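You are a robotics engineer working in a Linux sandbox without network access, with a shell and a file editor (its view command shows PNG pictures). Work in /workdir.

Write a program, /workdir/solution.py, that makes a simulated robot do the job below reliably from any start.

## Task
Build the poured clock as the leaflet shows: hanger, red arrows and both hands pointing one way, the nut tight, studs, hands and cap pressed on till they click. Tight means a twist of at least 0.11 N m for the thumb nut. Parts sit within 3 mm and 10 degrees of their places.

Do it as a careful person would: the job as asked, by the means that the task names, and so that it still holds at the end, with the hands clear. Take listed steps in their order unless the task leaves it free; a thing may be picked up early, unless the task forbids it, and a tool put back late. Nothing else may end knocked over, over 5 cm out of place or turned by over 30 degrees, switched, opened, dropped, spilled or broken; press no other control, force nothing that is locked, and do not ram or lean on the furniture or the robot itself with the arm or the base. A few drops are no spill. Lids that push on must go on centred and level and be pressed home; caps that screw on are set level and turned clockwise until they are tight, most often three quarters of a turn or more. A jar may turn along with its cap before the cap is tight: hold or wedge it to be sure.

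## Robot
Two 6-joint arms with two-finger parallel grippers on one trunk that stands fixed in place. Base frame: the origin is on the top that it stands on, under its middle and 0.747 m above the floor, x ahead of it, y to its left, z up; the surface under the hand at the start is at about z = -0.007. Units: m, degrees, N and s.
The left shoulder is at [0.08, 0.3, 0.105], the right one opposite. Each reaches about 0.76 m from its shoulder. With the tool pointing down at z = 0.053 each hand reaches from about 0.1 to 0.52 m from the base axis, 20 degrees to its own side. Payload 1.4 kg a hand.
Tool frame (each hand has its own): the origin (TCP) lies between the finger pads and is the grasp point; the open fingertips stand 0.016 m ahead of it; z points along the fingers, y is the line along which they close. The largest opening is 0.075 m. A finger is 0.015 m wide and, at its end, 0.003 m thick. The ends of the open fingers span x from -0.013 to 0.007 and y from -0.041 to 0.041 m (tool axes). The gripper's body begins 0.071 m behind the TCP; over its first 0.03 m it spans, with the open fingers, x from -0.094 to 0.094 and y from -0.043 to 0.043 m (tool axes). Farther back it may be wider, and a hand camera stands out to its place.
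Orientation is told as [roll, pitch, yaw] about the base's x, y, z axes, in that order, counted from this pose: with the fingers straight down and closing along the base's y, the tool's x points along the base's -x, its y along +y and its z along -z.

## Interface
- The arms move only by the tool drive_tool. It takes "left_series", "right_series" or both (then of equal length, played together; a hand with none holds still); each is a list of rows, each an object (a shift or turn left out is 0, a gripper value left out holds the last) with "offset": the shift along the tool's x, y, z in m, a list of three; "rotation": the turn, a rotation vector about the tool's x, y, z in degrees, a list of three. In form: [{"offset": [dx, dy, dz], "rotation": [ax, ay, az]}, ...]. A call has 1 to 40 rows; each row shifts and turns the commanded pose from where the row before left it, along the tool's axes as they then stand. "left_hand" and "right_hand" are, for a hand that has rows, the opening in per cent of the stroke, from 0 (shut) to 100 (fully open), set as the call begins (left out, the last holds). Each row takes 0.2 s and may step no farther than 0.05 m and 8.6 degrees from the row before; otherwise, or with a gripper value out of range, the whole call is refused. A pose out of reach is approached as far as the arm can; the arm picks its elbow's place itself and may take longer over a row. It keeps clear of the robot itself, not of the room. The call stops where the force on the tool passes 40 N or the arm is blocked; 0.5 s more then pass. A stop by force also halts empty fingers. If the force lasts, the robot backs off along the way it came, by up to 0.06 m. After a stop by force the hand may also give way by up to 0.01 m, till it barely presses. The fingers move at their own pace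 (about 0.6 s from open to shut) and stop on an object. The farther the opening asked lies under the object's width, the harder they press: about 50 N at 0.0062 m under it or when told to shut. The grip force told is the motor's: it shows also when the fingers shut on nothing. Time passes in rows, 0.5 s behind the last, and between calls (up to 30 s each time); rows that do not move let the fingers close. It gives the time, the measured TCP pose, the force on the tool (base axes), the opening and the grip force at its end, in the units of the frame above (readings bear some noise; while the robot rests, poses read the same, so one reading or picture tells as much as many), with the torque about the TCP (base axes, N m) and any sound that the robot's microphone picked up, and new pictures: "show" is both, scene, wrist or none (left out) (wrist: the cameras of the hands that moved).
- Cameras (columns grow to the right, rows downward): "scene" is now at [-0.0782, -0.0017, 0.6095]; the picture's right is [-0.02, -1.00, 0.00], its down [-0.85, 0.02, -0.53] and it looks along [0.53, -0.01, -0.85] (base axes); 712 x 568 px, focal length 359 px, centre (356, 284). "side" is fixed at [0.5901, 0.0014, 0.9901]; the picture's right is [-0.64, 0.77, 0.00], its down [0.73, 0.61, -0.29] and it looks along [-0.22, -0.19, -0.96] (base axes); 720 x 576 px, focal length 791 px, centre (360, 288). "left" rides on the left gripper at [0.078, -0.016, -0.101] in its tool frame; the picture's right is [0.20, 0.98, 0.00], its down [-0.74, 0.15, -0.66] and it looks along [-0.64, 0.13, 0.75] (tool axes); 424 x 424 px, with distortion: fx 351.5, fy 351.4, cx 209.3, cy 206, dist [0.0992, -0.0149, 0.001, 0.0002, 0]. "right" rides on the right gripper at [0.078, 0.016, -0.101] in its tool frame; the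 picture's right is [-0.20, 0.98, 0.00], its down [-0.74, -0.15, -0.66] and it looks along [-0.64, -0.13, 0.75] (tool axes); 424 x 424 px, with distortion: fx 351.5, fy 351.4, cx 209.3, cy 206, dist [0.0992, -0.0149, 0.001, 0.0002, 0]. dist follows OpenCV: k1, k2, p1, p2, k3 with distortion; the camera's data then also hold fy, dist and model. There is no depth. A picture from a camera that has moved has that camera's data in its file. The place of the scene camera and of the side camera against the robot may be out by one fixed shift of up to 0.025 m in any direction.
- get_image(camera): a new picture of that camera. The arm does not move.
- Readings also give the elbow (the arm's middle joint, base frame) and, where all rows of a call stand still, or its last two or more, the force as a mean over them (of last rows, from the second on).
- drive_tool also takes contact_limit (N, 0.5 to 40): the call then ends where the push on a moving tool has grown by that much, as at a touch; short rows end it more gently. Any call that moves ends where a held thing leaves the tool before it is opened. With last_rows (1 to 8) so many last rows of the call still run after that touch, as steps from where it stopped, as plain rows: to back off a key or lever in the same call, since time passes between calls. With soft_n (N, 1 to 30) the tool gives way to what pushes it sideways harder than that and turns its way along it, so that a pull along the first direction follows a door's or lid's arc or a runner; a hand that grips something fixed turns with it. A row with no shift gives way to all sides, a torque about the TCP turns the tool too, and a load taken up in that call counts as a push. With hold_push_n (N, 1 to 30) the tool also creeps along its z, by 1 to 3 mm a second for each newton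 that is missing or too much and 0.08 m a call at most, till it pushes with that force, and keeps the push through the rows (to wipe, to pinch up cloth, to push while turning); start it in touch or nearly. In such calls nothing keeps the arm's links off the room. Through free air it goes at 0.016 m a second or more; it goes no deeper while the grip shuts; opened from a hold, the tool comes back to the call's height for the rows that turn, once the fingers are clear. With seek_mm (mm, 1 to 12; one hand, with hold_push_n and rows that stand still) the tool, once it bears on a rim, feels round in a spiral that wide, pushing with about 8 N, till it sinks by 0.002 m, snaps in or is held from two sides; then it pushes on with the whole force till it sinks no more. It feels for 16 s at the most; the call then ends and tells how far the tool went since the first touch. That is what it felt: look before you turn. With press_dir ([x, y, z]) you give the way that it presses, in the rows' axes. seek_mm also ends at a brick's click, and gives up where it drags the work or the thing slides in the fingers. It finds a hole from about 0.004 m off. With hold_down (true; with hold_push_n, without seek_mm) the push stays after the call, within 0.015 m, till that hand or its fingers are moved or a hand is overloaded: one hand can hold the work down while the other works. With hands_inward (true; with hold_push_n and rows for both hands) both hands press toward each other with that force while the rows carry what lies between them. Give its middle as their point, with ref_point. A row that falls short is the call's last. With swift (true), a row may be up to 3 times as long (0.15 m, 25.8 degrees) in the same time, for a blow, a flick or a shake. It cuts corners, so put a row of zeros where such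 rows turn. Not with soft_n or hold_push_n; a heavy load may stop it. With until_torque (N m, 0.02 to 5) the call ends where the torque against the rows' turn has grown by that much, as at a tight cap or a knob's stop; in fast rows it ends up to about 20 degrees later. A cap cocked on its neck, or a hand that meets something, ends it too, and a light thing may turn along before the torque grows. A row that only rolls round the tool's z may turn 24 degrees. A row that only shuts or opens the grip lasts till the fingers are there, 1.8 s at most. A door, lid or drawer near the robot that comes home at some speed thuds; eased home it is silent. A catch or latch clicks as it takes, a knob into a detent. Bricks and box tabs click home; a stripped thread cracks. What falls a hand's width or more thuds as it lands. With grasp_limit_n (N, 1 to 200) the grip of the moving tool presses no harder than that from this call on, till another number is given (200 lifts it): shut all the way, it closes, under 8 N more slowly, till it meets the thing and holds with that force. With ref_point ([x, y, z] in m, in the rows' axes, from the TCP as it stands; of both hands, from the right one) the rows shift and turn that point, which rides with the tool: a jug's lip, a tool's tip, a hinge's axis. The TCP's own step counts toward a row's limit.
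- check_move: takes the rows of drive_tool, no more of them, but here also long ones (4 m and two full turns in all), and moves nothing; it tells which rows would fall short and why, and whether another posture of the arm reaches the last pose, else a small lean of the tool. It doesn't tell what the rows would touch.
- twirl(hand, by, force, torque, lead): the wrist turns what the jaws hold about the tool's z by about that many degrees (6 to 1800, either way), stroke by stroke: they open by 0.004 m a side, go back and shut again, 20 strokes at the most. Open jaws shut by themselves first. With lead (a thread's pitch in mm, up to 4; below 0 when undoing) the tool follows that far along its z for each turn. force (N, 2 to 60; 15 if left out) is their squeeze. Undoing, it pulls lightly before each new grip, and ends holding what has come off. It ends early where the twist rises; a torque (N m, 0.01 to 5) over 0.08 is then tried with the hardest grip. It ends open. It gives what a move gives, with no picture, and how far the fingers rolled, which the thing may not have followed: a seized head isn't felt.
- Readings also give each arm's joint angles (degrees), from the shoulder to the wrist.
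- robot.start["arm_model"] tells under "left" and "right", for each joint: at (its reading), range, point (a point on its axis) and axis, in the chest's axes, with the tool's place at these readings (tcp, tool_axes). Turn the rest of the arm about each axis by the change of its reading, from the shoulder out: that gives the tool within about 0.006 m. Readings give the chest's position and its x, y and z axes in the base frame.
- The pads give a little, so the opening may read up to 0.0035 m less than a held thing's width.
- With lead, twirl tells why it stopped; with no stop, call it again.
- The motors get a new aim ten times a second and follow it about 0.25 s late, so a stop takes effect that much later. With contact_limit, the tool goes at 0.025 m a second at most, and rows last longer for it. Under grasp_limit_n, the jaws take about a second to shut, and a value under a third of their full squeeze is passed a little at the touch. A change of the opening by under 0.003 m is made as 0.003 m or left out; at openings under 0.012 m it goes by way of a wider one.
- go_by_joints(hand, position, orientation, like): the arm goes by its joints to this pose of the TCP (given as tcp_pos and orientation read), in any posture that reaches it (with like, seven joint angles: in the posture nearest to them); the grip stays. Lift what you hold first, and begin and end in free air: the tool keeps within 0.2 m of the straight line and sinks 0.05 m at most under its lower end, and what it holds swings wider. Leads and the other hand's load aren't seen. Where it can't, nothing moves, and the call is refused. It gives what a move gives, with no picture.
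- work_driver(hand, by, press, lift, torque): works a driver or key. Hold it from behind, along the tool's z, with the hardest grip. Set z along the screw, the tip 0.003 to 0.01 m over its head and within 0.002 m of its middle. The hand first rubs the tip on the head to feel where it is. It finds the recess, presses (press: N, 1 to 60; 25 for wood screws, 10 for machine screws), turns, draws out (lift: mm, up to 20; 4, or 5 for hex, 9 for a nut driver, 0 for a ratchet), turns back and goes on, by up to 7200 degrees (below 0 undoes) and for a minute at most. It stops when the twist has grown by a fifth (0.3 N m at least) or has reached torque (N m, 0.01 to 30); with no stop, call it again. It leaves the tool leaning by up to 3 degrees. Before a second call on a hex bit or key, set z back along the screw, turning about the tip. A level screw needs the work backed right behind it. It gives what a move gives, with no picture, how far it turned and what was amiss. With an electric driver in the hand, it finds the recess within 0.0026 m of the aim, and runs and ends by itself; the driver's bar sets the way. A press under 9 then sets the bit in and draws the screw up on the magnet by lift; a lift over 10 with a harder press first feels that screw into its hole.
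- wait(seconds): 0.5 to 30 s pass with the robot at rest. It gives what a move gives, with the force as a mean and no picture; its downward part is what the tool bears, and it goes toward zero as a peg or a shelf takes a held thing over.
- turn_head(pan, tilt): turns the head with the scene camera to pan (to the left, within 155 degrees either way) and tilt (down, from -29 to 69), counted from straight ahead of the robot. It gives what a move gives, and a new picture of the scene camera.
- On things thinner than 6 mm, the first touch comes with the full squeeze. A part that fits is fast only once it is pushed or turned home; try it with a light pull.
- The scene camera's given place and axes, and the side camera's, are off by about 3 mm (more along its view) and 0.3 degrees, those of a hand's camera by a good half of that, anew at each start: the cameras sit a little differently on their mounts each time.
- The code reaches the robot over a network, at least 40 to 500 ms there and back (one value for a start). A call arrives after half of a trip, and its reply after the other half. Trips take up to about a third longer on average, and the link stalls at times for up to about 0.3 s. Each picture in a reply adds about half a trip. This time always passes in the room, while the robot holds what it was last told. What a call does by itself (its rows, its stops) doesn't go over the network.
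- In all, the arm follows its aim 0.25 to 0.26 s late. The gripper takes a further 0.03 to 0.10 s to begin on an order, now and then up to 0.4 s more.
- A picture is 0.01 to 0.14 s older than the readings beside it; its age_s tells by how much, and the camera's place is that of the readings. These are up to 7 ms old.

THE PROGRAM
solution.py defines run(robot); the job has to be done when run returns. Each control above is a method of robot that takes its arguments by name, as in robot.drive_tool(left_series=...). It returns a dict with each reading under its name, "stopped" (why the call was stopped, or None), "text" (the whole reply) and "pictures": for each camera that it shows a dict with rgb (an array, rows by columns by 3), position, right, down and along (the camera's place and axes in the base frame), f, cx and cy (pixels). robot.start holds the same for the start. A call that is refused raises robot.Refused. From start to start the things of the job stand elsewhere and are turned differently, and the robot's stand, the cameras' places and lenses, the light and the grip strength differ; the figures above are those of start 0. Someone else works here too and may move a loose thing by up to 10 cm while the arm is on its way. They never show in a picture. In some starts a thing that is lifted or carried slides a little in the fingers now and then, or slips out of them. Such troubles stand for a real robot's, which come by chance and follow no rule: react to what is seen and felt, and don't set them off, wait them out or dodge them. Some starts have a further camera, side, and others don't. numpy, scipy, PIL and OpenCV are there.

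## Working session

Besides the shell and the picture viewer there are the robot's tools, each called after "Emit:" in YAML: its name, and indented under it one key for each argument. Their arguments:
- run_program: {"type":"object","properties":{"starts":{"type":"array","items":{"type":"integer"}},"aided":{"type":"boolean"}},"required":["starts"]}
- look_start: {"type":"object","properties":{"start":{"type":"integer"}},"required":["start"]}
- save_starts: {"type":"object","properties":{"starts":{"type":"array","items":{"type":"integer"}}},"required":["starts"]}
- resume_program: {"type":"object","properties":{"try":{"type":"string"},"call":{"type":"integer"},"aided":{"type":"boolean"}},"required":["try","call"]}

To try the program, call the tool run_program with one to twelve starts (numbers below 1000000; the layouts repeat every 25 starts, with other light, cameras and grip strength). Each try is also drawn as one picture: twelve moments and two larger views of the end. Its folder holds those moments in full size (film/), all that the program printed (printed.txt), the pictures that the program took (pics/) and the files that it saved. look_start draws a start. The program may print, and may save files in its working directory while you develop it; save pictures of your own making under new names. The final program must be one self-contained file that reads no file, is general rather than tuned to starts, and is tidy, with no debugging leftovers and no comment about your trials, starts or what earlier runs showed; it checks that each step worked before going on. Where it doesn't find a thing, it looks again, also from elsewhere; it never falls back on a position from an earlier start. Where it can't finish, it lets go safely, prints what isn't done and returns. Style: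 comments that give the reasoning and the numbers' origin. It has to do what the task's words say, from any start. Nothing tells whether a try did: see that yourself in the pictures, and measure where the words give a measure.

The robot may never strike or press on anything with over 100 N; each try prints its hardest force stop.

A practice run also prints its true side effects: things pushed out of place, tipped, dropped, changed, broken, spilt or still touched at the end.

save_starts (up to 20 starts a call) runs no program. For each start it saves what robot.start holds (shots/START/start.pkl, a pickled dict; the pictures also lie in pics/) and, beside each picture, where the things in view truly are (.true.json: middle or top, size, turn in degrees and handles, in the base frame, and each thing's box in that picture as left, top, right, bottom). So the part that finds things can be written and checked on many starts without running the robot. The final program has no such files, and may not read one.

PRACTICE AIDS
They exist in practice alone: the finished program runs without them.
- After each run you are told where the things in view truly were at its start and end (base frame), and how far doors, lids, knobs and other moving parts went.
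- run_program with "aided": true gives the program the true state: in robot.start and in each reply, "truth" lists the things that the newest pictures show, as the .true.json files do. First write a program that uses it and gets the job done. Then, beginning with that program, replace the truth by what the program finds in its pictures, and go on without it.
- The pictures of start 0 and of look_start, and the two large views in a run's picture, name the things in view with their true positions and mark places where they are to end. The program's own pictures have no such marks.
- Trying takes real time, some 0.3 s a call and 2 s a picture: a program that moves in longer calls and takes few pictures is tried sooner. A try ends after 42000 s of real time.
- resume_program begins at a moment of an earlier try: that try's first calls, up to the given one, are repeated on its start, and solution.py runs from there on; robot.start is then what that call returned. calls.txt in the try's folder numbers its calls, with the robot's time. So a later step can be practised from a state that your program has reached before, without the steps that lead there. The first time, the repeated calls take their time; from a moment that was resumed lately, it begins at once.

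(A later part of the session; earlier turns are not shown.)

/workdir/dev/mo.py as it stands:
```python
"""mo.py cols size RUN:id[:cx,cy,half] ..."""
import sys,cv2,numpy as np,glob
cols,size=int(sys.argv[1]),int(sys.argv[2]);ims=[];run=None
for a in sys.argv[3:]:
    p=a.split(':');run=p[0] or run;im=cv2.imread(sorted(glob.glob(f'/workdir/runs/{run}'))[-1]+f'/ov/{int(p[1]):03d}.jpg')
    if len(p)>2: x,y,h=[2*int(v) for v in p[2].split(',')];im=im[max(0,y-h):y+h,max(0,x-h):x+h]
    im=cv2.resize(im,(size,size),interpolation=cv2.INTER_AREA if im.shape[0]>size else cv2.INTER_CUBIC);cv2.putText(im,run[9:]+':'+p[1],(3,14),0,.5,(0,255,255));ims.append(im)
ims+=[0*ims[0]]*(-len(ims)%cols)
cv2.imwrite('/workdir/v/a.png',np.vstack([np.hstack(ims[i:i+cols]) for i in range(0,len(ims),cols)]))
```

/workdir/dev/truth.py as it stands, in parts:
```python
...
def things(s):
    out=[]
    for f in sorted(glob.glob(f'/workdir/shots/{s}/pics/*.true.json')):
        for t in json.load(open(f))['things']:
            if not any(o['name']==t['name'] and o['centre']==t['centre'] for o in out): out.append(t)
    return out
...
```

```bash
cd /workdir; ls -d runs/*/ov | wc -l; ls -d runs/*/ov | tr '\n' ' '; echo; cat dev/ck.py; cat dev/off.py; cat dev/hooks.py; grep -n "def note_top" -A48 src/g_motion.py
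```

```text
70
runs/080_start54/ov runs/080_start58/ov runs/080_start66/ov runs/080_start68/ov runs/080_start69/ov runs/080_start72/ov runs/080_start73/ov runs/080_start74/ov runs/080_start75/ov runs/080_start76/ov runs/080_start78/ov runs/080_start79/ov runs/081_start72/ov runs/081_start76/ov runs/081_start78/ov runs/081_start80/ov runs/081_start81/ov runs/081_start82/ov runs/081_start83/ov runs/081_start85/ov runs/081_start86/ov runs/081_start87/ov runs/081_start88/ov runs/081_start93/ov runs/082_start86/ov runs/083_start100/ov runs/083_start101/ov runs/083_start102/ov runs/083_start103/ov runs/083_start104/ov runs/083_start105/ov runs/083_start106/ov runs/083_start108/ov runs/083_start94/ov runs/083_start95/ov runs/083_start96/ov runs/083_start98/ov runs/084_start106/ov runs/085_start110/ov runs/085_start111/ov runs/085_start112/ov runs/085_start113/ov runs/085_start114/ov runs/085_start115/ov runs/085_start118/ov runs/085_start119/ov runs/085_start121/ov runs/085_start122/ov runs/085_start123/ov runs/085_start124/ov runs/088_start148/ov runs/089_start125/ov runs/089_start126/ov runs/089_start127/ov runs/089_start128/ov runs/089_start129/ov runs/089_start130/ov runs/089_start135/ov runs/089_start137/ov runs/089_start138/ov runs/089_start146/ov runs/090_start129/ov runs/091_start131/ov runs/091_start132/ov runs/091_start140/ov runs/091_start145/ov runs/091_start150/ov runs/091_start152/ov runs/091_start153/ov runs/091_start154/ov 
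import sys,pickle,glob
sys.path.insert(0,'/workdir/dev')
from prog import *
import prog
class NoRobot:
    Refused=KeyError
    def check_move(s,**a): return {'text':'every'}
DEV.robot=NoRobot();DEV.out=sys.stdout
def rundir(g): return sorted(glob.glob('/workdir/runs/'+g))[-1]
def load(g,n):
    job=pickle.load(open(f'{rundir(g)}/ck/{n}.pkl','rb'))[0]
    upgrade(job)
    return job
def moves(g):
    out=[];f=open(rundir(g)+'/moves.pkl','rb')
    while True:
        try: out.append(pickle.load(f))
        except EOFError: return {m['n']:m for m in out}
def pic(g,i):
    job,arm,data=pickle.load(open(f'{rundir(g)}/ov/{i:03d}.pkl','rb'))
    upgrade(job)
    return job,arm,data
"""offline world from the true places"""
from prog import *
from truth import things,start
class Fake:
    def __init__(s,n): s.start=start(n);s.Refused=Exception
    def check_move(s,**k): return {"text":"every"}
def world(n,cls=None):
    j=(cls or globals().get('Job',Planner))(Fake(n));T=things(n);z=[t for t in T if 'holder' in t['name']][0]['foot_top_z'][0]*1e3
    j.make_way_for=lambda a:0;j.table.local=shift(z=z);studs=list(j.studs)
    for t in T:
        for k,th in list(j.kit.items())+[('stud',None)]:
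            if t['name'].endswith(k) and k not in ON_BOARD and k!='puck':
                th=th or studs.pop(0);yaw=(t['yaw']-90*(k in KNOBS))*DEG;c=(th.shape.corners.min(0)+th.shape.corners.max(0))/2
                if k=='board':
                    h=[u for u in T if 'hanger' in u['name']]
                    if h: yaw=h[0]['yaw']*DEG
                th.put(j.table,shift(t['centre'][0]*1e3,t['centre'][1]*1e3,(t['foot_top_z'][0]*1e3-z if k not in KNOBS else 7.6*(t['foot_top_z'][0]*1e3-z>3)))@turn(Z,yaw)@shift(-c[0],-c[1])@resting_poses(th)[round(t.get('tilt',0)/90) if k in KNOBS else 0],doubt())
    B=j.kit['board']
    for t in T:
        for k in ON_BOARD:
            if t['name'].endswith(k) and not B.parent:
                th=j.kit[k];c=(th.shape.corners.min(0)+th.shape.corners.max(0))/2;yaw=t['yaw']*DEG+(np.pi/2 if k in ROUND else 0)
                B.put(j.table,shift(t['centre'][0]*1e3,t['centre'][1]*1e3,18)@turn(Z,yaw)@shift(-c[0],-c[1])@inv(th.local),doubt())
    return j
# ---- dev hooks
import pickle,os,time,json,traceback,sys
np.set_printoptions(suppress=True,linewidth=200,precision=2)
cv2.setNumThreads(1)
class DEV: out=None;save=False;npic=0;last=None;ov=None;truth={};robot=None;line='';patience=3;F=12;until=None;t0=time.time()
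def log(*a):
    flush_picture()
    if DEV.out: print(*a,file=DEV.out,flush=True)
def flush_picture():
    if DEV.line and DEV.out: print(f'   p{DEV.npic}:'+DEV.line,file=DEV.out,flush=True)
    if DEV.line and DEV.save and DEV.ov is not None: cv2.imwrite(f'ov/{DEV.npic:03d}.jpg',DEV.ov,[cv2.IMWRITE_JPEG_QUALITY,88])
    DEV.line=''
def log_picture(world,picture):
    if picture is DEV.last: return
    flush_picture();DEV.last=picture;DEV.npic+=1;DEV.line=' '
    DEV.ov=cv2.resize(picture.rgb[...,::-1],None,fx=2,fy=2,interpolation=cv2.INTER_CUBIC)
    if DEV.save:
        os.makedirs('ov',exist_ok=True);arm=[a for a in world.arms if a.camera is picture.camera]
        pickle.dump((world,arm[0] if arm else None,DEV.robot.data[id(picture.rgb)]),open(f'ov/{DEV.npic:03d}.pkl','wb'))
def log_fit(picture,outline,share,colour,merit,mean,cov):
    t=outline.thing;d=t.belief.mean-mean;s=np.sqrt(np.diag(cov))+1e-9;m=np.sqrt(abs((d/s)@np.linalg.solve(cov/np.outer(s,s)+1e-9*np.eye(len(d)),d/s)))
    DEV.line+=f" {t.name[:4]}{'' if merit else '!'}({len(outline.edges)} {share:.2f} {colour:.1f} m{m:.1f})"
    if DEV.ov is not None and picture is DEV.last:
        for u in outline.trace(t.within(picture.camera))[0]:
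            if abs(u).max()<2000: cv2.circle(DEV.ov,tuple(np.round(((u+.5)*2-.5)*16).astype(int)),13,(0,255,0) if merit else (255,0,255),-1,cv2.LINE_AA,4)
def extras(r): return {k:v for k,v in r.items() if not k.startswith(('left_','right_','chest','head','left j','right j')) and k not in('stopped','text','time','truth','pictures')}
def log_move(arm,n,options,r):
    if DEV.save:
        with open('moves.pkl','ab') as f: pickle.dump(dict(n=DEV.robot.n,rows=n,side=arm.side,aim=arm.aim,slack=arm.slack,cmd=joints_for(arm.side,arm.command),q=arm.joints,F=r[arm.name+'_ft_force'],T=r[arm.name+'_wrist_torque'],trim=arm.trim,t=r['time'],stopped=r['stopped']),f)
    o={k:v for k,v in options.items() if k!='show'}
    log(f"  c{DEV.robot.n} {arm.name[0]} {n}r at",arm.pose[:3,3].round(1),'lag',(arm.command[:3,3]-arm.reading[:3,3]).round(1),'F',np.array(r[arm.name+'_ft_force']).round(0),f'op {arm.opening:.1f}',o or '',r['stopped'] or '',extras(r) or '')
class Proxy:
    def __init__(s,r): s.r=r;s.start=r.start;s.Refused=r.Refused;s.n=0;s.data={};s.note(r.start)
    def __reduce__(s): return (the_robot,())
    def note(s,r):
        for p in (r.get('pictures') or {}).values(): s.data[id(p['rgb'])]=p
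        while len(s.data)>12: s.data.pop(next(iter(s.data)))
        if r.get('truth'): DEV.truth=r['truth']
    def __getattr__(s,k):
        f=getattr(s.r,k)
        def g(**a):
            s.n+=1;r=f(**a);s.note(r);return r
        return g
def the_robot(): return DEV.robot
def log_truth(*things):
    for t in things:
        c=[o for o in DEV.truth if o['name'].endswith(t.name)]
        if c:
            p=apply(t.pose,(t.shape.corners.min(0)+t.shape.corners.max(0))[None]/2)[0];o=min(c,key=lambda o:norm(np.array(o['centre'])*1e3-p))
            log('   TRUE',t.name,np.array(o['centre'])*1e3,'z',np.array(o['foot_top_z'])*1e3,'yaw',o['yaw'],'tilt',o.get('tilt'),'| est',p.round(1),f'yaw {yaw_of(t.pose)/DEG:.1f} tilt {tilt_of(t.pose)/DEG:.1f}')
def checkpoint(job,tag):
    log(f'== {tag} call {DEV.robot.n} real {time.time()-DEV.t0:.0f}s cpu {time.process_time():.0f}s')
    os.makedirs('ck',exist_ok=True);pickle.dump((job,DEV.npic),open(f'ck/{DEV.robot.n}.pkl','wb'))
def upgrade(job):
    for t in job.things: t.shape=SHAPES[t.name]
    job.__dict__.setdefault('pulled',False);job.__dict__.setdefault('sought',None)
    for o in [job]+job.arms: o.robot=DEV.robot
    if not hasattr(job,'walls'): job.walls=Relief(-np.inf);job.walls.heights[:,job.beyond_walls]=2000
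    return job
Relief.__getstate__=lambda s:np.packbits(s.heights>1000)
Relief.__setstate__=lambda s,b:setattr(s,'heights',np.float32(np.where(np.unpackbits(b).reshape(3,*Relief.SIZE),2000,-np.inf)))
def dev_run(robot):
    DEV.robot=Proxy(robot);DEV.out=open('log.txt','w');DEV.save=True;job=None
    if robot.start.get('time',1)>0.5:
        import types;sys.modules['ck']=types.SimpleNamespace(NoRobot=type('N',(),{}))
        tr,n=open('/workdir/dev/resume.txt').read().split();DEV.robot.n=int(n);job,DEV.npic=pickle.load(open(f'/workdir/runs/{tr}/ck/{n}.pkl','rb'))
        upgrade(job)
    try: main(DEV.robot,job)
    except Exception: log(traceback.format_exc());print("CRASH",traceback.format_exc()[-100:])
    log('end',DEV.robot.n,'calls',DEV.npic,'pictures',f'real {time.time()-DEV.t0:.0f}s cpu {time.process_time():.0f}s')
def main(robot,job):
    (job or Job(robot)).build()
Job.__getstate__=lambda s:{**s.__dict__,'last':None}
Thing.__getstate__=lambda s:{**s.__dict__,'shape':None}
104:    def note_top(self, pictures):
105-        """Outlines the green top. It stands in a corner, with walls behind the leaflet and to
106-        its right."""
107-        points = [apply(thing.pose, thing.shape.corners) for thing in self.placed()]
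108-        for picture in pictures:
109-            green = cv2.morphologyEx(np.uint8(picture.layers[0][..., TABLE] > 0.6) & picture.clear,
110-                                     cv2.MORPH_OPEN, np.ones((7, 7)))
111-            _, labels, stats, _ = cv2.connectedComponentsWithStats(green)
112-            green = (green > 0) & (stats[labels, cv2.CC_STAT_AREA] > 1500)
113-            points.append(picture.on_level(np.argwhere(green)[::3, ::-1], self.table.pose[2, 3]))
114-        points = np.concatenate(points)[:, :2]
115-        self.sides = sides = ConvexHull(points[norm(points, axis=1) < 1500]).equations
116-        xs, ys = (np.arange(Relief.SIZE[k]) * Relief.CELL + Relief.ORIGIN[k] for k in (X, Y))
117-        leaflet = self.kit["leaflet"]
118-        corner = leaflet.pose[:2, :2].sum(1) if leaflet.parent else np.array([1, -0.5])
119-        room = np.full(Relief.SIZE, np.inf)
120-        for nx, ny, offset in sides[sides[:, :2] @ corner > -0.5]:
121-            room = np.minimum(room, -nx * xs[:, None] - ny * ys - offset)
122-        room[(abs(xs[:, None] - 110) < 220) & (abs(abs(ys) - ARM_Y) < 70)] = 99    # the parked arms
123-        self.walls.heights = np.float32([np.where(room < margin, 2000, -np.inf)
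124-                                         for margin in (12, 15, 35)])
125-
126-    def route(self, arm, goal, opening):
127-        """Joint postures to the goal by a low arch that has room, and whether that is clear."""
128-        relief, load, offers = self.relief(arm), arm.load, []
129-        for arch, wrist in itertools.product((0, 0.12, 0.25, 0.45, 0.7, 1), (0, 1)):
130-            share = arch * np.array([0, 1, 1, wrist, wrist, 0])
131-            knots = [arm.aim, *(end + share * (PARKED - end) for end in (arm.aim, goal)), goal]
132-            way = np.concatenate([np.linspace(a, b, 80) for a, b in zip(knots, knots[1:])])
133-            tools = arm.tool_at(way)
134-            # Rows may be 50 mm and 8.6 degrees long; count the way in a little less than that.
135-            swing = Rotation.from_matrix(np.swapaxes(tools[:-1, :3, :3], 1, 2) @ tools[1:, :3, :3])
136-            steps = norm(np.diff(tools[:, :3, 3], axis=0), axis=1)
137-            rows = np.r_[0, np.cumsum(np.maximum(steps / 36, swing.magnitude() / (7 * DEG)) + 1e-9)]
138-            crowding = relief.crowding(arm, tools[1::2], opening, load) @ np.diff(rows)[::2]
139-            offers.append((crowding, way, rows))
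140-        offers.sort(key=lambda offer: offer[0] + 0.025 * offer[2][-1])
141-
142-        def is_clear(offer):
143-            crowding, way, rows = offer
144-            samples = np.searchsorted(rows, np.linspace(min(0.5, rows[-1]), rows[-1], 30))
145-            return crowding < 1.2 * BLOCKED and arm.allows(way[samples])
146-
147-        crowding, way, rows = (clear := next(filter(is_clear, offers), None)) or offers[0]
148-        log(f"  route crowding {crowding:.1f} rows {rows[-1]:.1f}") if crowding > 0.3 else 0  #dev
149-        steps = np.linspace(0, rows[-1], int(rows[-1]) + 2)[1:]
150-        return np.transpose([np.interp(steps, rows, angles) for angles in way.T]), bool(clear)
151-
152-    @staticmethod
```

```bash
cd /workdir; cat src/d_vision.py; head -20 runs/091_start150/log.txt | cut -c1-300
```

```text
# ------------------------------------------------------------------ pictures

def ramp(value, zero, one):
    return np.clip((value - zero) / (one - zero), 0, 1)


def chroma(rgb):
    """Log ratios red/green and blue/green, which shade hardly changes, and log brightness."""
    level = cv2.GaussianBlur(rgb.astype(np.float32), (0, 0), 0.7) + 6
    red, green, blue = np.moveaxis(np.log(level), -1, 0)
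    return np.dstack([red - green, blue - green, np.log(level.mean(2))])


def table_colour(rgb):
    """The green top is the reference that takes out a camera's colour cast. A cast trades
    red for blue, so the sum of both ratios still tells green from grey."""
    pixels = chroma(rgb)[::3, ::3].reshape(-1, 3)
    red, blue, light = pixels.T
    green = (abs(red + blue + 0.29) < 0.13) & (abs(red - blue) < 0.55) & (light > 4.2)
    return np.median(pixels[green], 0) if green.mean() > 0.06 else None


class Picture:
    def __init__(self, data, camera, reference):
        self.rgb, self.camera = data["rgb"], camera
        self.size = np.array(self.rgb.shape[1::-1])
        self.focal = np.array([data["f"], data.get("fy", data["f"])])
        self.centre = np.array([data["cx"], data["cy"]])
        self.lens = np.array(data.get("dist", np.zeros(5)), float)
        self.clear = np.ones(self.rgb.shape[:2], np.uint8)      # 0 where the robot is in the way
        # The square root evens out the grain; colour counts half as much again as brightness.
        root = np.sqrt(self.rgb.astype(np.float32) + 4)
        self.tone = 1.5 * root - 0.5 * root.mean(2, keepdims=True)
        red, blue, light = np.moveaxis(chroma(self.rgb) - np.float32(reference), -1, 0)
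        self.layers = {0: np.dstack([*self.classes(red, blue, light), *self.edge_field()])}
        # Glints on a knob have no tint, and a face that mirrors the lamp is white all over.
        glint = cv2.getStructuringElement(cv2.MORPH_ELLIPSE, (7, 7))
        glare = ramp(light, 0.25, 0.4) * ramp(
            cv2.morphologyEx(light.copy(), cv2.MORPH_TOPHAT, np.ones((45, 45))), 0.15, 0.3)
        self.tints = {name: cv2.morphologyEx(tint + 0.7 * glare, cv2.MORPH_CLOSE, glint)
                      for name, tint in (("stud", 0.5 * red - blue), ("cap", red.copy()))}

    def classes(self, red, blue, light):
        """Membership of each colour class; the limits lie midway between the kit's colours."""
        neutral = np.hypot(red - 0.12, blue - 0.15)
        paling = 0 if isinstance(self.camera.parent, Arm) else 0.14     # of a stud seen from afar
        return [ramp(np.hypot(red, blue), 0.12, 0.06),
                ramp(neutral, 0.11, 0.05) * ramp(light, -0.55, -0.25),
                ramp(neutral, 0.2, 0.12) * ramp(light, -0.25, -0.55),
                ramp(np.hypot(red - 0.13, blue - 0.07), 0.12, 0.06) * ramp(light, -0.45, -0.1),
                ramp(red - blue, 0.35, 0.5) * ramp(red, 0.8, 0.6) * ramp(blue, -0.65, -0.45),
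                ramp(paling - blue - 0.5 * red, 0.29, 0.44) * ramp(red + paling, 0.89, 0.74),
                ramp(red, 0.5, 0.8) * ramp(blue, -0.35, -0.15) * ramp(red - blue, 0.2, 0.45),
                ramp(np.maximum(blue - 0.05, -red), 0.18, 0.35)]

    def edge_field(self):
        """Thin edges as vectors of twice their angle: blurred, lines stay and texture cancels."""
        smooth = cv2.GaussianBlur(self.tone, (0, 0), 0.9)
        dx, dy = cv2.Sobel(smooth, -1, 1, 0) / 8, cv2.Sobel(smooth, -1, 0, 1) / 8
        cosine, sine = (dx * dx - dy * dy).sum(2), 2 * (dx * dy).sum(2)
        power = np.hypot(cosine, sine) + 1e-9
        strength = np.sqrt(power)
        weight = ramp(strength, 0.06, 0.25) * ramp(
            strength / cv2.dilate(strength, np.ones((3, 3))), 0.6, 1.0) / power
        return cosine * weight, sine * weight

    def patches(self, thing):
        """Centres and areas of the patches that have the thing's colour."""
        member = self.layers[0][..., int(thing.shape.spots[0, 3])] * self.clear
        _, labels, _, centres = cv2.connectedComponentsWithStats(
            cv2.morphologyEx(np.uint8(member > 0.3), cv2.MORPH_CLOSE, np.ones((3, 3))))
        areas = np.bincount(labels.ravel(), member.ravel())
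        keep = np.flatnonzero(areas[1:] > 1.5) + 1
        return centres[keep], areas[keep]

    def project(self, points):
        """Pixels of points in camera axes; those behind it land far outside."""
        flat = points[..., :2] / np.maximum(points[..., 2:], 1e-3)
        r2 = np.minimum((flat ** 2).sum(-1, keepdims=True), 2)
        k1, k2, p1, p2, _ = self.lens
        skew = np.clip(2 * flat @ [[p2], [p1]], -0.1, 0.1)
        bent = flat * (1 + k1 * r2 + k2 * r2 ** 2 + skew) + r2 * [p2, p1]
        return bent * self.focal + self.centre

    def on_level(self, pixels, z):
        """Where the pixels' rays meet a level plane, in base axes."""
        flat = cv2.undistortPoints(((pixels - self.centre) / self.focal)[:, None], np.eye(3),
                                   self.lens)[:, 0]
        pose = self.camera.pose
        rays = np.c_[flat, np.ones(len(flat))] @ pose[:3, :3].T
        return pose[:3, 3] + rays * ((z - pose[2, 3]) / np.minimum(rays[:, 2:], -1e-3))

    def shows(self, pixels, masked=True):
        inside = ((pixels > 3) & (pixels < self.size - 4)).all(-1)
        if not masked:
            return inside
        cell = np.where(inside[..., None], pixels + 0.5, 0).astype(int)
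        return inside & (self.clear[cell[..., 1], cell[..., 0]] > 0)

    def sample(self, pixels, layer, blur):
        """Values of the colour classes (0 to 7) or of the edge field (8, 9), blurred."""
        if blur not in self.layers:
            full = self.layers[0] * self.clear[..., None]
            small = full if blur < 3 else cv2.blur(full, (3, 3))[::2, ::2]
            self.layers[blur] = cv2.GaussianBlur(small, (0, 0), blur if blur < 3 else blur / 2)
        inside = self.shows(pixels, False)
        cell = np.where(inside[..., None], pixels / (1 if blur < 3 else 2) + 0.5, 0).astype(int)
        return self.layers[blur][cell[..., 1], cell[..., 0], layer] * inside

    def along_edge(self, pixels, normals, blur):
        """How much edge there is at the pixels that runs across the normals."""
        nx, ny = normals.T
        return (self.sample(pixels, 8, blur) * (nx * nx - ny * ny)
                + self.sample(pixels, 9, blur) * 2 * nx * ny)

    def colour_match(self, poses, spots, blur):
        pixels = self.project(apply(poses, spots[:, :3]))
        return self.sample(pixels, spots[:, 3].astype(int), blur) @ spots[:, 4]

    def cover(self, knob):
        """How much more of a knob's silhouette has its tint than has not, in mm squared."""
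        pose, inside = knob.within(self.camera), np.zeros_like(self.clear)
        for _, corners in knob.shape.solids:
            self.fill(inside, apply(pose, corners), 1)
        tint = self.tints[knob.name]
        ground = np.percentile(tint[cv2.dilate(inside, np.ones((15, 15))) > 0], 25)
        member = ramp(tint[inside & self.clear > 0] - ground, 0.15, 0.5)
        return (2 * member - 1).sum() * ((pose @ [*knob.shape.middle, 1])[Z] / self.focal[0]) ** 2

    def fill(self, mask, corners, value):
        """Paints a convex solid, given in camera axes, into the mask."""
        pixels = np.clip(self.project(corners), -3000, 3000).round().astype(np.int32)
        cv2.fillConvexPoly(mask, cv2.convexHull(pixels), value)

    def nearest_edges(self, pixels, normals, reach):
        """For each pixel the offset along its normal to a near, strong edge, and its strength."""
        steps = np.arange(-reach - 1.5, reach + 1.6, 0.5)
        line = pixels[:, None] + steps[:, None] * normals[:, None]
        tone = sum(cv2.remap(self.tone, np.float32(line + k * normals[:, None, ::-1] * [-1, 1]),
                             None, cv2.INTER_CUBIC, borderMode=cv2.BORDER_REPLICATE)
                   for k in (-1, 0, 1))
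        # The square root would draw an edge to its dark side, so it is undone to locate one.
        contrast, slope = (norm(t[:, 3:-1] - t[:, 1:-3] + (t[:, 4:] - t[:, :-4]) / 2, axis=2) / 6
                           for t in (tone, tone ** 2))
        before, here, after = slope[:, :-2], slope[:, 1:-1], slope[:, 2:]
        contrast, steps = contrast[:, 1:-1], steps[3:-3]
        peak = (here >= before) & (here > after) & (contrast > 0.2)
        merit = peak * np.minimum(contrast, 1.5) * np.exp(-0.5 * (steps / (0.6 * reach)) ** 2)
        best = np.arange(len(pixels)), merit.argmax(1)
        curve = np.minimum(before[best] - 2 * here[best] + after[best], -1e-6)
        offset = steps[best[1]] + peak[best] * 0.25 * (before[best] - after[best]) / curve
        found = pixels + offset[:, None] * normals
        in_view = self.along_edge(found, normals, 0) >= 0
        return offset, np.minimum(contrast[best], 1) * peak[best] * in_view

    def tint_edges(self, name, pixels, normals, reach):
        """The same for the edge of a knob's tint, which shade does not disturb."""
        outward = np.sign(((pixels - pixels.mean(0)) * normals).sum(1))
        steps = np.arange(-reach - 2, reach + 2.1, 0.5)
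        line = pixels[:, None] + np.outer(outward, steps)[..., None] * normals[:, None]
        tint = cv2.remap(self.tints[name], np.float32(line), None, cv2.INTER_LINEAR,
                         borderMode=cv2.BORDER_REPLICATE)
        tint -= tint.min(1, keepdims=True)
        rise = np.clip(tint.max(1, keepdims=True), 0.3, 0.8)
        inside = ramp(tint / rise, 0.3, 0.7)
        offsets = outward * (steps[0] - 0.25 + inside.sum(1) / 2)
        # Against a dark ground the tint spreads by a pixel; a sharp edge there corrects that.
        nudges, sharp = self.nearest_edges(pixels + offsets[:, None] * normals, normals, 1.5)
        return offsets + 0.8 * nudges * (sharp > 0), inside[:, 0] * (1 - inside[:, -1])


def hidden(points, eye, blockers):
    """Which points (base axes) are hidden from the eye by (shape, pose) pairs."""
    out = np.zeros(len(points), bool)
    rays = points - eye
    rays /= norm(rays, axis=1, keepdims=True)
    for shape, pose in blockers:
        size = norm(shape.corners, axis=1).max()
        near = np.flatnonzero(norm(np.cross(rays, pose[:3, 3] - eye), axis=1) < size)
        ends = apply(inv(pose), np.r_[points[near], [eye]])
        for planes, _ in shape.solids if len(near) else []:
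            height = ends @ planes[:, :3].T + planes[:, 3] + 0.15
            start, end = height[:-1], height[-1]
            cut = start / (start - end + 1e-9)
            enter = np.where(start > 0, np.where(end > 0, 9, cut), 0).max(1)
            leave = np.where(end > 0, np.where(start > 0, -9, cut), 1).min(1)
            out[near] |= enter < leave
    return out


class Outline:
    """The edge points and colour spots of a thing that a picture should show."""

    def __init__(self, picture, thing, blockers):
        self.picture, self.thing = picture, thing
        pose, eye = thing.pose, picture.camera.pose[:3, 3]
        # A held thing lies partly before the fingers, so their mask won't do for it.
        masked = thing.parent is not picture.camera.parent
        blockers = [(other.shape, place) for other, place in blockers.items()
                    if other is not thing or len(thing.shape.solids) > 1]
        if not masked and thing.shape.solids:
            blockers.append((thing.parent.shape, thing.parent.pose))
        edges = thing.shape.edges
        sight = apply(inv(pose), eye[None]) - edges[:, :3]
        left, right = (sight * edges[:, 6:9]).sum(1) > 0, (sight * edges[:, 9:12]).sum(1) > 0
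        plain = (sight * (edges[:, 6:9] + edges[:, 9:12])).sum(1) > 0.7 * norm(sight, axis=1)
        edges = edges[(left ^ right) | (plain & (edges[:, 12] > 0))]    # not at a grazing angle
        self.by_tint = thing.name in KNOBS and masked and thing.root.name != "holder"
        if self.by_tint:                # only the silhouette counts
            beside = apply(pose, edges[:, :3] + 0.2 * (edges[:, 6:9] + edges[:, 9:12]))
            edges = edges[~hidden(2 * beside - eye, eye, [(thing.shape, pose)])]
        pixels = picture.project(apply(thing.within(picture.camera), edges[:, :3]))
        # Points closer than 2.5 pixels would tell the same.
        keep = np.unique(np.floor(pixels / 2.5) @ [1, 1e4], return_index=True)[1]
        keep = keep[picture.shows(pixels[keep], masked)]
        self.edges = edges[keep][~hidden(apply(pose, edges[keep, :3]), eye, blockers)]
        spots = thing.shape.spots[:None if len(self.edges) else 0]
        if thing.name in KNOBS:         # its spots lie inside it
            blockers = [blocker for blocker in blockers if blocker[0] is not thing.shape]
        self.spots = spots[~hidden(apply(pose, spots[:, :3]), eye, blockers)]

    def trace(self, pose):
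        """Pixels and normals of the edge points, and the pixels' slopes for the thing's twist."""
        points, project = self.edges[:, :3], self.picture.project
        pixels = project(apply(pose, points))
        along = project(apply(pose, points + 0.01 * self.edges[:, 3:6])) - pixels
        normals = along[:, ::-1] * [1, -1] / (norm(along, axis=1, keepdims=True) + 1e-12)
        slopes = (project(apply(pose @ twist(1e-5 * np.eye(6)), points)) - pixels) / 1e-5
        return pixels, normals, np.moveaxis(slopes, 0, -1)

    def colour_share(self):
        """How well the spots in view have their colours; a half if there are none."""
        pose = self.thing.within(self.picture.camera)
        spots = self.spots[self.picture.shows(self.picture.project(apply(pose, self.spots[:, :3])))]
        return ((self.picture.colour_match(pose, spots, 0) + 0.05)
                / (np.maximum(spots[:, 4], 0).sum() + 0.1))


def rough_fit(outline, riders, random, span):
    """Where the doubt spans several pixels, tries poses drawn from it against ever less
    blurred edges and colours, within some span (mm and degrees). What rides on the thing
    helps. Gives the change of the mean."""
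    picture, thing = outline.picture, outline.thing
    pose, slopes = thing.seen_from(picture.camera)
    cov = slopes @ thing.belief.cov @ slopes.T + np.diag(doubt(0.01, 0.01, 0.01, 0.01) ** 2)
    root = np.linalg.cholesky(inv(inv(cov) + np.diag(doubt(span, 99, 99, span) ** -2)))
    flow = outline.trace(pose)[2].reshape(-1, 6) @ root / np.sqrt(len(outline.edges))
    _, sizes, modes = np.linalg.svd(flow, full_matrices=False)
    if sizes[0] < 1.2:
        return 0
    modes = modes @ root.T
    points, normals, spots = [], [], []
    parts = [outline] + [rider for rider in riders if len(rider.edges)]
    for part in parts:
        local = part.thing.within(thing)
        points.append(apply(local, part.edges[:, :3]))
        normals.append(part.trace(pose @ local)[1])
        spots.append(np.c_[apply(local, part.spots[:, :3]), part.spots[:, 3:]])
    points, normals, spots = (np.concatenate(a) for a in (points, normals, spots))
    some = random.permutation(len(points))[:160]
    count = int(np.clip(40 * np.prod(np.hypot(1, sizes / 6)), 300, 2500))
    draws = random.normal(0, 1.3, (count, 6))
    draws[0] = 0
    for blur in (7, 4, 4, 2, 2, 1)[0 if sizes[0] > 12 else 2 if sizes[0] > 4 else 3:]:
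        poses = pose @ twist(draws @ modes)
        pixels = picture.project(apply(poses, points[some]))
        merit = (picture.along_edge(pixels, normals[some], blur).mean(1) * (1 + 1.2 * blur)
                 + picture.colour_match(poses, spots, blur) / (1 + len(parts))
                 - 0.004 * (draws ** 2).sum(1))
        best = draws[np.argsort(-merit)[:count // 30]]
        nudge = random.normal(0, 1, (count // 2, 6)) / np.hypot(1.5, sizes / (0.5 * blur))
        draws = np.r_[best, np.resize(best, nudge.shape) + nudge]
    return thing.belief.cov @ slopes.T @ inv(cov) @ (best[0] @ modes)


def fine_fit(outline, prior):
    """Pulls the outline onto the picture's edges, as an iterated Kalman update from the mean
    prior. Gives the share of the points that then lie on an edge."""
    picture, thing, belief = outline.picture, outline.thing, outline.thing.belief
    for reach in (4, 3, 2, 1.5):
        pose, slopes = thing.seen_from(picture.camera)
        pixels, normals, flow = outline.trace(pose)
        if outline.by_tint:
            offsets, strength = picture.tint_edges(thing.name, pixels, normals, reach)
        else:
            offsets, strength = picture.nearest_edges(pixels, normals, reach)
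        rows = np.einsum("nk,nkj->nj", normals, flow)
        misses = offsets + rows @ slopes @ (belief.mean - prior)
        # Blur makes a thing look 0.3 pixels bigger or smaller; that is not taken for distance.
        swell = ((pixels - pixels.mean(0)) * normals).sum(1)
        swell *= 0.3 / (swell.std() + abs(swell.mean()) + 1e-6)
        left = offsets
        for _ in range(3):
            # Edges are found within 0.4 pixels, but only some 60 of them err independently.
            weights = strength / (1 + (left / (0.25 * reach)) ** 2) / (1 + len(rows) / 60) / 0.16
            system = np.c_[swell, rows, misses] * np.sqrt(weights)[:, None]
            small = np.linalg.qr(np.r_[system, np.eye(1, 8), np.zeros((7, 8))], mode="r")[1:7, 1:]
            change = belief.gain(small[:, :6] @ slopes) @ small[:, 6]
            left = misses - rows @ slopes @ change
        belief.mean = prior + change
    belief.mean = prior
    belief.update(small[:, :6] @ slopes, small[:, 6])
    return np.mean((abs(left) < (1 if outline.by_tint else 0.8)) & (strength > 0))
   p1:  fing(183 0.97 0.5 m1.3)
  c3 l 9r at [268.2 299.1 384.9] lag [-2.6  1.3  2.5] F [-0.  1. -4.] op 24.4 {'left_hand': 32.0}  
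   p2:  fing(190 0.95 0.5 m0.5)
   p3:  fing(181 0.94 0.5 m1.5)
  c7 r 9r at [ 265.3 -301.3  387. ] lag [ 0.2 -0.8  0.4] F [-0.  0.  2.] op 24.4 {'right_hand': 32.0}  
   p4:  fing(190 0.95 0.5 m1.1)
   p5:  hold(244 0.92 0.9 m0.8)=3.40 hold(246 0.61 0.7 m0.6)=2.39 hold(237 0.60 0.6 m0.9)=2.27 hold(238 0.58 0.6 m0.9)=2.26 boar(238 0.96 0.9 m0.4)=3.41 boar(244 0.86 0.9 m0.4)=2.58 boar!(287 0.47 0.7 m0.4) boar!(247 0.42 0.6 m0.1) dial(157 0.89 0.9 m0.3)=3.23 dial(163 0.85 0.4 m0.4)=2.03 dial(159 0
   p6:  leaf(225 0.76 0.7 m4.1)=2.44 leaf(130 0.62 0.9 m1.5)=2.44 leaf!(45 0.27 -0.2 m0.7) leaf!(30 0.23 0.5 m0.2)
  c13 l 13r at [314.2  43.4 129.3] lag [-0.7 -3.6 -1.4] F [-1.  1. -1.] op 75.2 {'left_hand': 100.0}  
   p7:  hold(414 0.95 0.9 m3.4) boar(267 0.96 0.9 m0.9) dial(37 1.00 0.8 m0.7) hang(58 0.91 0.1 m0.4) minu(48 0.98 0.9 m1.7) hour(39 0.92 0.9 m1.3)
  c16 l 8r at [173.8 -21.9 165.7] lag [-2.   2.5 -0. ] F [ 2. -0.  1.] op 75.2 {'left_hand': 100.0}  
   p8:  dial(362 0.97 0.9 m0.9) hold(295 0.95 0.9 m1.2) boar(208 0.94 0.9 m0.4) move(68 0.97 0.9 m1.2) hang(49 0.90 0.0 m0.6) hour(33 0.91 0.8 m0.4) minu(27 0.96 0.7 m0.5)
  c19 l 7r at [ 301.9 -121.1  124.4] lag [ 0.7 -0.1 -3.4] F [ 1. -0.  1.] op 75.2 {'left_hand': 100.0}  
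   p9:  boar(238 0.95 0.8 m1.3) move(172 0.99 1.0 m0.6) hold(67 0.84 0.7 m1.5) dial(48 0.81 0.8 m1.1) dial(50 0.84 0.8 m0.3) thum(40 0.90 0.6 m0.4) rubb(34 0.94 0.6 m0.1) stee(28 0.75 0.1 m0.1)
  c22 l 16r at [280.9 300.7 403.6] lag [-4.3  3.1 -1.8] F [-0. -1.  1.] op 75.2   
  c24 r 14r at [325.3 -22.2 131.8] lag [ 0.  -0.1 -1.2] F [-2. -1. -0.] op 74.8 {'right_hand': 100.0}  
   p10:  hold(411 0.95 1.0 m3.4) boar(29 1.00 0.7 m0.8)
  c26 r 14r at [ 515.6 -197.1  128. ] lag [ 2.7  0.3 -1. ] F [-2. -1. -1.] op 74.8 {'right_hand': 100.0}  
   p11:  boar(405 0.86 0.8 m1.7) hang(110 0.93 0.8 m0.7) hour(78 0.99 1.0 m1.0) rubb(83 0.93 1.0 m0.5) stee(58 0.86 0.3 m1.0) minu(58 1.00 0.9 m1.5)
  c29 r 25r at [ 213.8 -109.3  166.6] lag [-0.1 -1.9 -0.3] F [0. 1. 1.] op 74.8 {'right_hand': 100.0}  
```

```bash
cd /workdir; ls runs/091_start150/pics | head -20; cat runs/091_start150/pics/$(ls runs/091_start150/pics | grep scene | grep json | head -1); ls -d runs/*/pics | wc -l; for r in $(ls -d runs/*/ov | xargs -n1 dirname); do echo -n "$r: "; head -12 $r/log.txt | grep -o "^ *p[567]:\|leaf[^)]*)\(=[0-9.]*\)\?" | tr '\n' ' ' | cut -c1-220; echo; done; cat dev/truth.py
```

```text
000_left.json
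000_left.png
000_right.json
000_right.png
000_scene.json
000_scene.png
000_side.json
000_side.png
001_left.json
001_left.png
004_left.json
004_left.png
005_right.json
005_right.png
009_right.json
009_right.png
010_scene.json
010_scene.png
011_scene.json
011_scene.png
{"position": [-0.0766, -0.0155, 0.6124], "right": [-0.1836, -0.983, 0.0], "down": [-0.8165, 0.1525, -0.5569], "along": [0.5474, -0.1022, -0.8306], "f": 282.0, "cx": 356.0, "cy": 284.0, "age_s": 0.015}20
runs/080_start54: 
runs/080_start58: 
runs/080_start66: 
runs/080_start68: 
runs/080_start69: 
runs/080_start72: 
runs/080_start73: 
runs/080_start74: 
runs/080_start75: 
runs/080_start76: 
runs/080_start78: 
runs/080_start79: 
runs/081_start72: 
runs/081_start76: 
runs/081_start78: 
runs/081_start80: 
runs/081_start81: 
runs/081_start82: 
runs/081_start83: 
runs/081_start85: 
runs/081_start86: 
runs/081_start87: 
runs/081_start88: 
runs/081_start93: 
runs/082_start86: 
runs/083_start100: 
runs/083_start101: 
runs/083_start102: 
runs/083_start103: 
runs/083_start104: 
runs/083_start105: 
runs/083_start106: 
runs/083_start108: 
runs/083_start94: 
runs/083_start95: 
runs/083_start96: 
runs/083_start98: 
runs/084_start106: 
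runs/085_start110: 
runs/085_start111: 
runs/085_start112: 
runs/085_start113: 
runs/085_start114: 
runs/085_start115: 
runs/085_start118: 
runs/085_start119: 
runs/085_start121: 
runs/085_start122: 
runs/085_start123: 
runs/085_start124: 
runs/088_start148:    p5: leaf(237 0.83 0.6 m3.4)=2.48 leaf!(224 0.23 0.6 m1.5) leaf!(150 0.36 0.5 m0.5) leaf!(194 0.36 0.6 m1.9)    p6:    p7: 

runs/089_start125:    p5: leaf(237 0.76 0.6 m2.7)=2.31 leaf!(210 0.22 0.5 m1.0) leaf!(87 0.19 0.5 m0.6) leaf!(147 0.35 -0.6 m0.6)    p6:    p7: 

runs/089_start126:    p5: leaf(237 0.84 0.7 m3.9)=2.51 leaf!(207 0.30 0.5 m2.1) leaf!(100 0.18 0.4 m1.9) leaf!(152 0.32 -0.2 m1.2)    p6:    p7: 

runs/089_start127:    p5: leaf(237 0.82 0.6 m2.3)=2.31 leaf!(185 0.28 0.7 m0.8) leaf!(215 0.31 0.5 m1.3) leaf!(144 0.49 0.1 m2.8)    p6:    p7: 

runs/089_start128:    p5: leaf(222 0.69 0.7 m3.2)=2.41 leaf!(192 0.34 0.5 m1.7) leaf!(95 0.34 0.4 m0.4) leaf!(136 0.69 -1.0 m5.3)    p6:    p7: 

runs/089_start129:    p5: leaf(232 0.64 0.7 m1.3)=2.40 leaf!(85 0.38 0.5 m2.0) leaf!(232 0.31 0.6 m0.7) leaf!(154 0.25 0.3 m1.2)    p6:    p7: 

runs/089_start130:    p5: leaf(215 0.80 0.6 m2.7)=2.46 leaf!(143 0.51 0.1 m0.5) leaf!(178 0.38 0.6 m0.7) leaf!(71 0.11 0.2 m0.4)    p6:    p7: 

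runs/089_start135:    p5: leaf(236 0.86 0.6 m3.8)=2.52 leaf!(163 0.24 0.6 m0.4) leaf!(148 0.39 0.3 m0.5) leaf!(206 0.24 0.6 m1.1)    p6:    p7: 

runs/089_start137:    p5: leaf(228 0.90 0.7 m3.3)=2.65 leaf!(192 0.33 0.6 m0.5) leaf!(145 0.39 0.1 m1.3) leaf!(88 0.29 0.3 m1.2)    p6:    p7: 

runs/089_start138:    p5: leaf(199 0.76 0.7 m3.9)=2.50 leaf!(131 0.31 -0.3 m1.2) leaf!(161 0.27 0.5 m1.5) leaf!(144 0.21 0.2 m0.5)    p6:    p7: 

runs/089_start146:    p5: leaf(206 0.71 0.7 m4.3)=2.49 leaf!(141 0.32 -0.0 m1.0) leaf!(212 0.31 0.6 m1.2) leaf!(222 0.25 0.4 m0.8)    p6:    p7: 

runs/090_start129: 
runs/091_start131:    p5: leaf(205 0.83 0.7 m2.1)=2.51 leaf(125 0.66 0.8 m1.5)=2.14 leaf!(99 0.23 -0.0 m0.7) leaf!(97 0.18 0.7 m0.3)    p6:    p7: 

runs/091_start132:    p5: leaf(230 0.84 0.6 m3.8)=2.46 leaf!(191 0.18 0.6 m0.6) leaf!(223 0.30 0.5 m2.3) leaf!(139 0.27 -0.2 m0.6)    p6:    p7: 

runs/091_start140:    p5: leaf(185 0.71 0.7 m4.1)=2.60 leaf!(199 0.42 0.5 m0.9) leaf!(71 0.51 0.5 m1.6) leaf!(128 0.45 -0.2 m2.1)    p6:    p7: 

runs/091_start145:    p5: leaf(219 0.90 0.6 m2.5)=2.53 leaf!(189 0.43 0.5 m1.4) leaf!(207 0.22 0.6 m1.3) leaf!(140 0.44 0.1 m1.8)    p6:    p7: 

runs/091_start150:    p5: leaf!(147 0.47 0.7 m0.8) leaf!(191 0.37 0.6 m1.5) leaf!(91 0.38 0.6 m0.6) leaf!(130 0.32 -1.6 m1.6)    p6: leaf(225 0.76 0.7 m4.1)=2.44 leaf(130 0.62 0.9 m1.5)=2.44 leaf!(45 0.27 -0.2 m0.7) leaf!(30 0.23 0.5 m0.2)

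runs/091_start152:    p5: leaf(235 0.86 0.6 m2.2)=2.43 leaf!(149 0.44 0.5 m1.9) leaf!(193 0.30 0.6 m0.8) leaf!(215 0.34 0.5 m1.1)    p6:    p7: 

runs/091_start153:    p5: leaf(229 0.69 0.7 m2.9)=2.41 leaf!(95 0.34 0.6 m2.9) leaf!(99 0.40 0.3 m0.9) leaf!(214 0.24 0.6 m0.9)    p6:    p7: 

runs/091_start154:    p5: leaf(222 0.71 0.7 m3.9)=2.43 leaf!(229 0.34 0.6 m0.3) leaf!(190 0.38 0.6 m1.5) leaf!(147 0.48 -0.2 m1.0)    p6:    p7: 

import json,glob,pickle,numpy as np
def things(s):
    out=[]
    for f in sorted(glob.glob(f'/workdir/shots/{s}/pics/*.true.json')):
        for t in json.load(open(f))['things']:
            if not any(o['name']==t['name'] and o['centre']==t['centre'] for o in out): out.append(t)
    return out
def start(s): return pickle.load(open(f'/workdir/shots/{s}/start.pkl','rb'))head: cannot open 'runs/080_start54/log.txt' for reading: No such file or directory
head: cannot open 'runs/080_start58/log.txt' for reading: No such file or directory
head: cannot open 'runs/080_start66/log.txt' for reading: No such file or directory
head: cannot open 'runs/080_start68/log.txt' for reading: No such file or directory
head: cannot open 'runs/080_start69/log.txt' for reading: No such file or directory
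head: cannot open 'runs/080_start72/log.txt' for reading: No such file or directory
head: cannot open 'runs/080_start73/log.txt' for reading: No such file or directory
head: cannot open 'runs/080_start74/log.txt' for reading: No such file or directory
head: cannot open 'runs/080_start75/log.txt' for reading: No such file or directory
head: cannot open 'runs/080_start76/log.txt' for reading: No such file or directory
head: cannot open 'runs/080_start78/log.txt' for reading: No such file or directory
head: cannot open 'runs/080_start79/log.txt' for reading: No such file or directory
head: cannot open 'runs/081_start72/log.txt' for reading: No such file or directory
head: cannot open 'runs/081_start76/log.txt' for reading: No such file or directory
head: cannot open 'runs/081_start78/log.txt' for reading: No such file or directory
head: cannot open 'runs/081_start80/log.txt' for reading: No such file or directory
head: cannot open 'runs/081_start81/log.txt' for reading: No such file or directory
head: cannot open 'runs/081_start82/log.txt' for reading: No such file or directory
head: cannot open 'runs/081_start83/log.txt' for reading: No such file or directory
head: cannot open 'runs/081_start85/log.txt' for reading: No such file or directory
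head: cannot open 'runs/081_start86/log.txt' for reading: No such file or directory
head: cannot open 'runs/081_start87/log.txt' for reading: No such file or directory
head: cannot open 'runs/081_start88/log.txt' for reading: No such file or directory
head: cannot open 'runs/081_start93/log.txt' for reading: No such file or directory
head: cannot open 'runs/082_start86/log.txt' for reading: No such file or directory
head: cannot open 'runs/083_start100/log.txt' for reading: No such file or directory
head: cannot open 'runs/083_start101/log.txt' for reading: No such file or directory
head: cannot open 'runs/083_start102/log.txt' for reading: No such file or directory
head: cannot open 'runs/083_start103/log.txt' for reading: No such file or directory
head: cannot open 'runs/083_start104/log.txt' for reading: No such file or directory
head: cannot open 'runs/083_start105/log.txt' for reading: No such file or directory
head: cannot open 'runs/083_start106/log.txt' for reading: No such file or directory
head: cannot open 'runs/083_start108/log.txt' for reading: No such file or directory
head: cannot open 'runs/083_start94/log.txt' for reading: No such file or directory
head: cannot open 'runs/083_start95/log.txt' for reading: No such file or directory
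head: cannot open 'runs/083_start96/log.txt' for reading: No such file or directory
head: cannot open 'runs/083_start98/log.txt' for reading: No such file or directory
head: cannot open 'runs/084_start106/log.txt' for reading: No such file or directory
head: cannot open 'runs/085_start110/log.txt' for reading: No such file or directory
head: cannot open 'runs/085_start111/log.txt' for reading: No such file or directory
head: cannot open 'runs/085_start112/log.txt' for reading: No such file or directory
head: cannot open 'runs/085_start113/log.txt' for reading: No such file or directory
head: cannot open 'runs/085_start114/log.txt' for reading: No such file or directory
head: cannot open 'runs/085_start115/log.txt' for reading: No such file or directory
head: cannot open 'runs/085_start118/log.txt' for reading: No such file or directory
head: cannot open 'runs/085_start119/log.txt' for reading: No such file or directory
head: cannot open 'runs/085_start121/log.txt' for reading: No such file or directory
head: cannot open 'runs/085_start122/log.txt' for reading: No such file or directory
head: cannot open 'runs/085_start123/log.txt' for reading: No such file or directory
head: cannot open 'runs/085_start124/log.txt' for reading: No such file or directory
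```

```bash
cd /workdir; rm -rf runs/08[0-5]_*; cd dev; ./E mo.py 2 900 091_start150:5 :6 091_start131:5 089_start129:5; ./E <<'X'
from truth import *
for t in things(0):
    if 'leaf' in t['name']: print(t)
import json
print([t['name'] for t in things(0)])
X
```

```text
{'name': 'leaflet', 'centre': [0.591, 0.107, 0.126], 'size': [0.42, 0.193, 0.265], 'yaw': -43.0, 'tilt': 0, 'foot_top_z': [-0.007, 0.259], 'box': [-12, 82, 169, 283]}
['clock holder', 'clock movement', 'steel hanger', 'rubber washer', 'poured dial', 'steel washer', 'thumb nut', 'hour stud', 'hour stud', 'hour stud', 'hour stud', 'hour hand', 'minute hand', 'red cap', 'parts board', 'leaflet']
```

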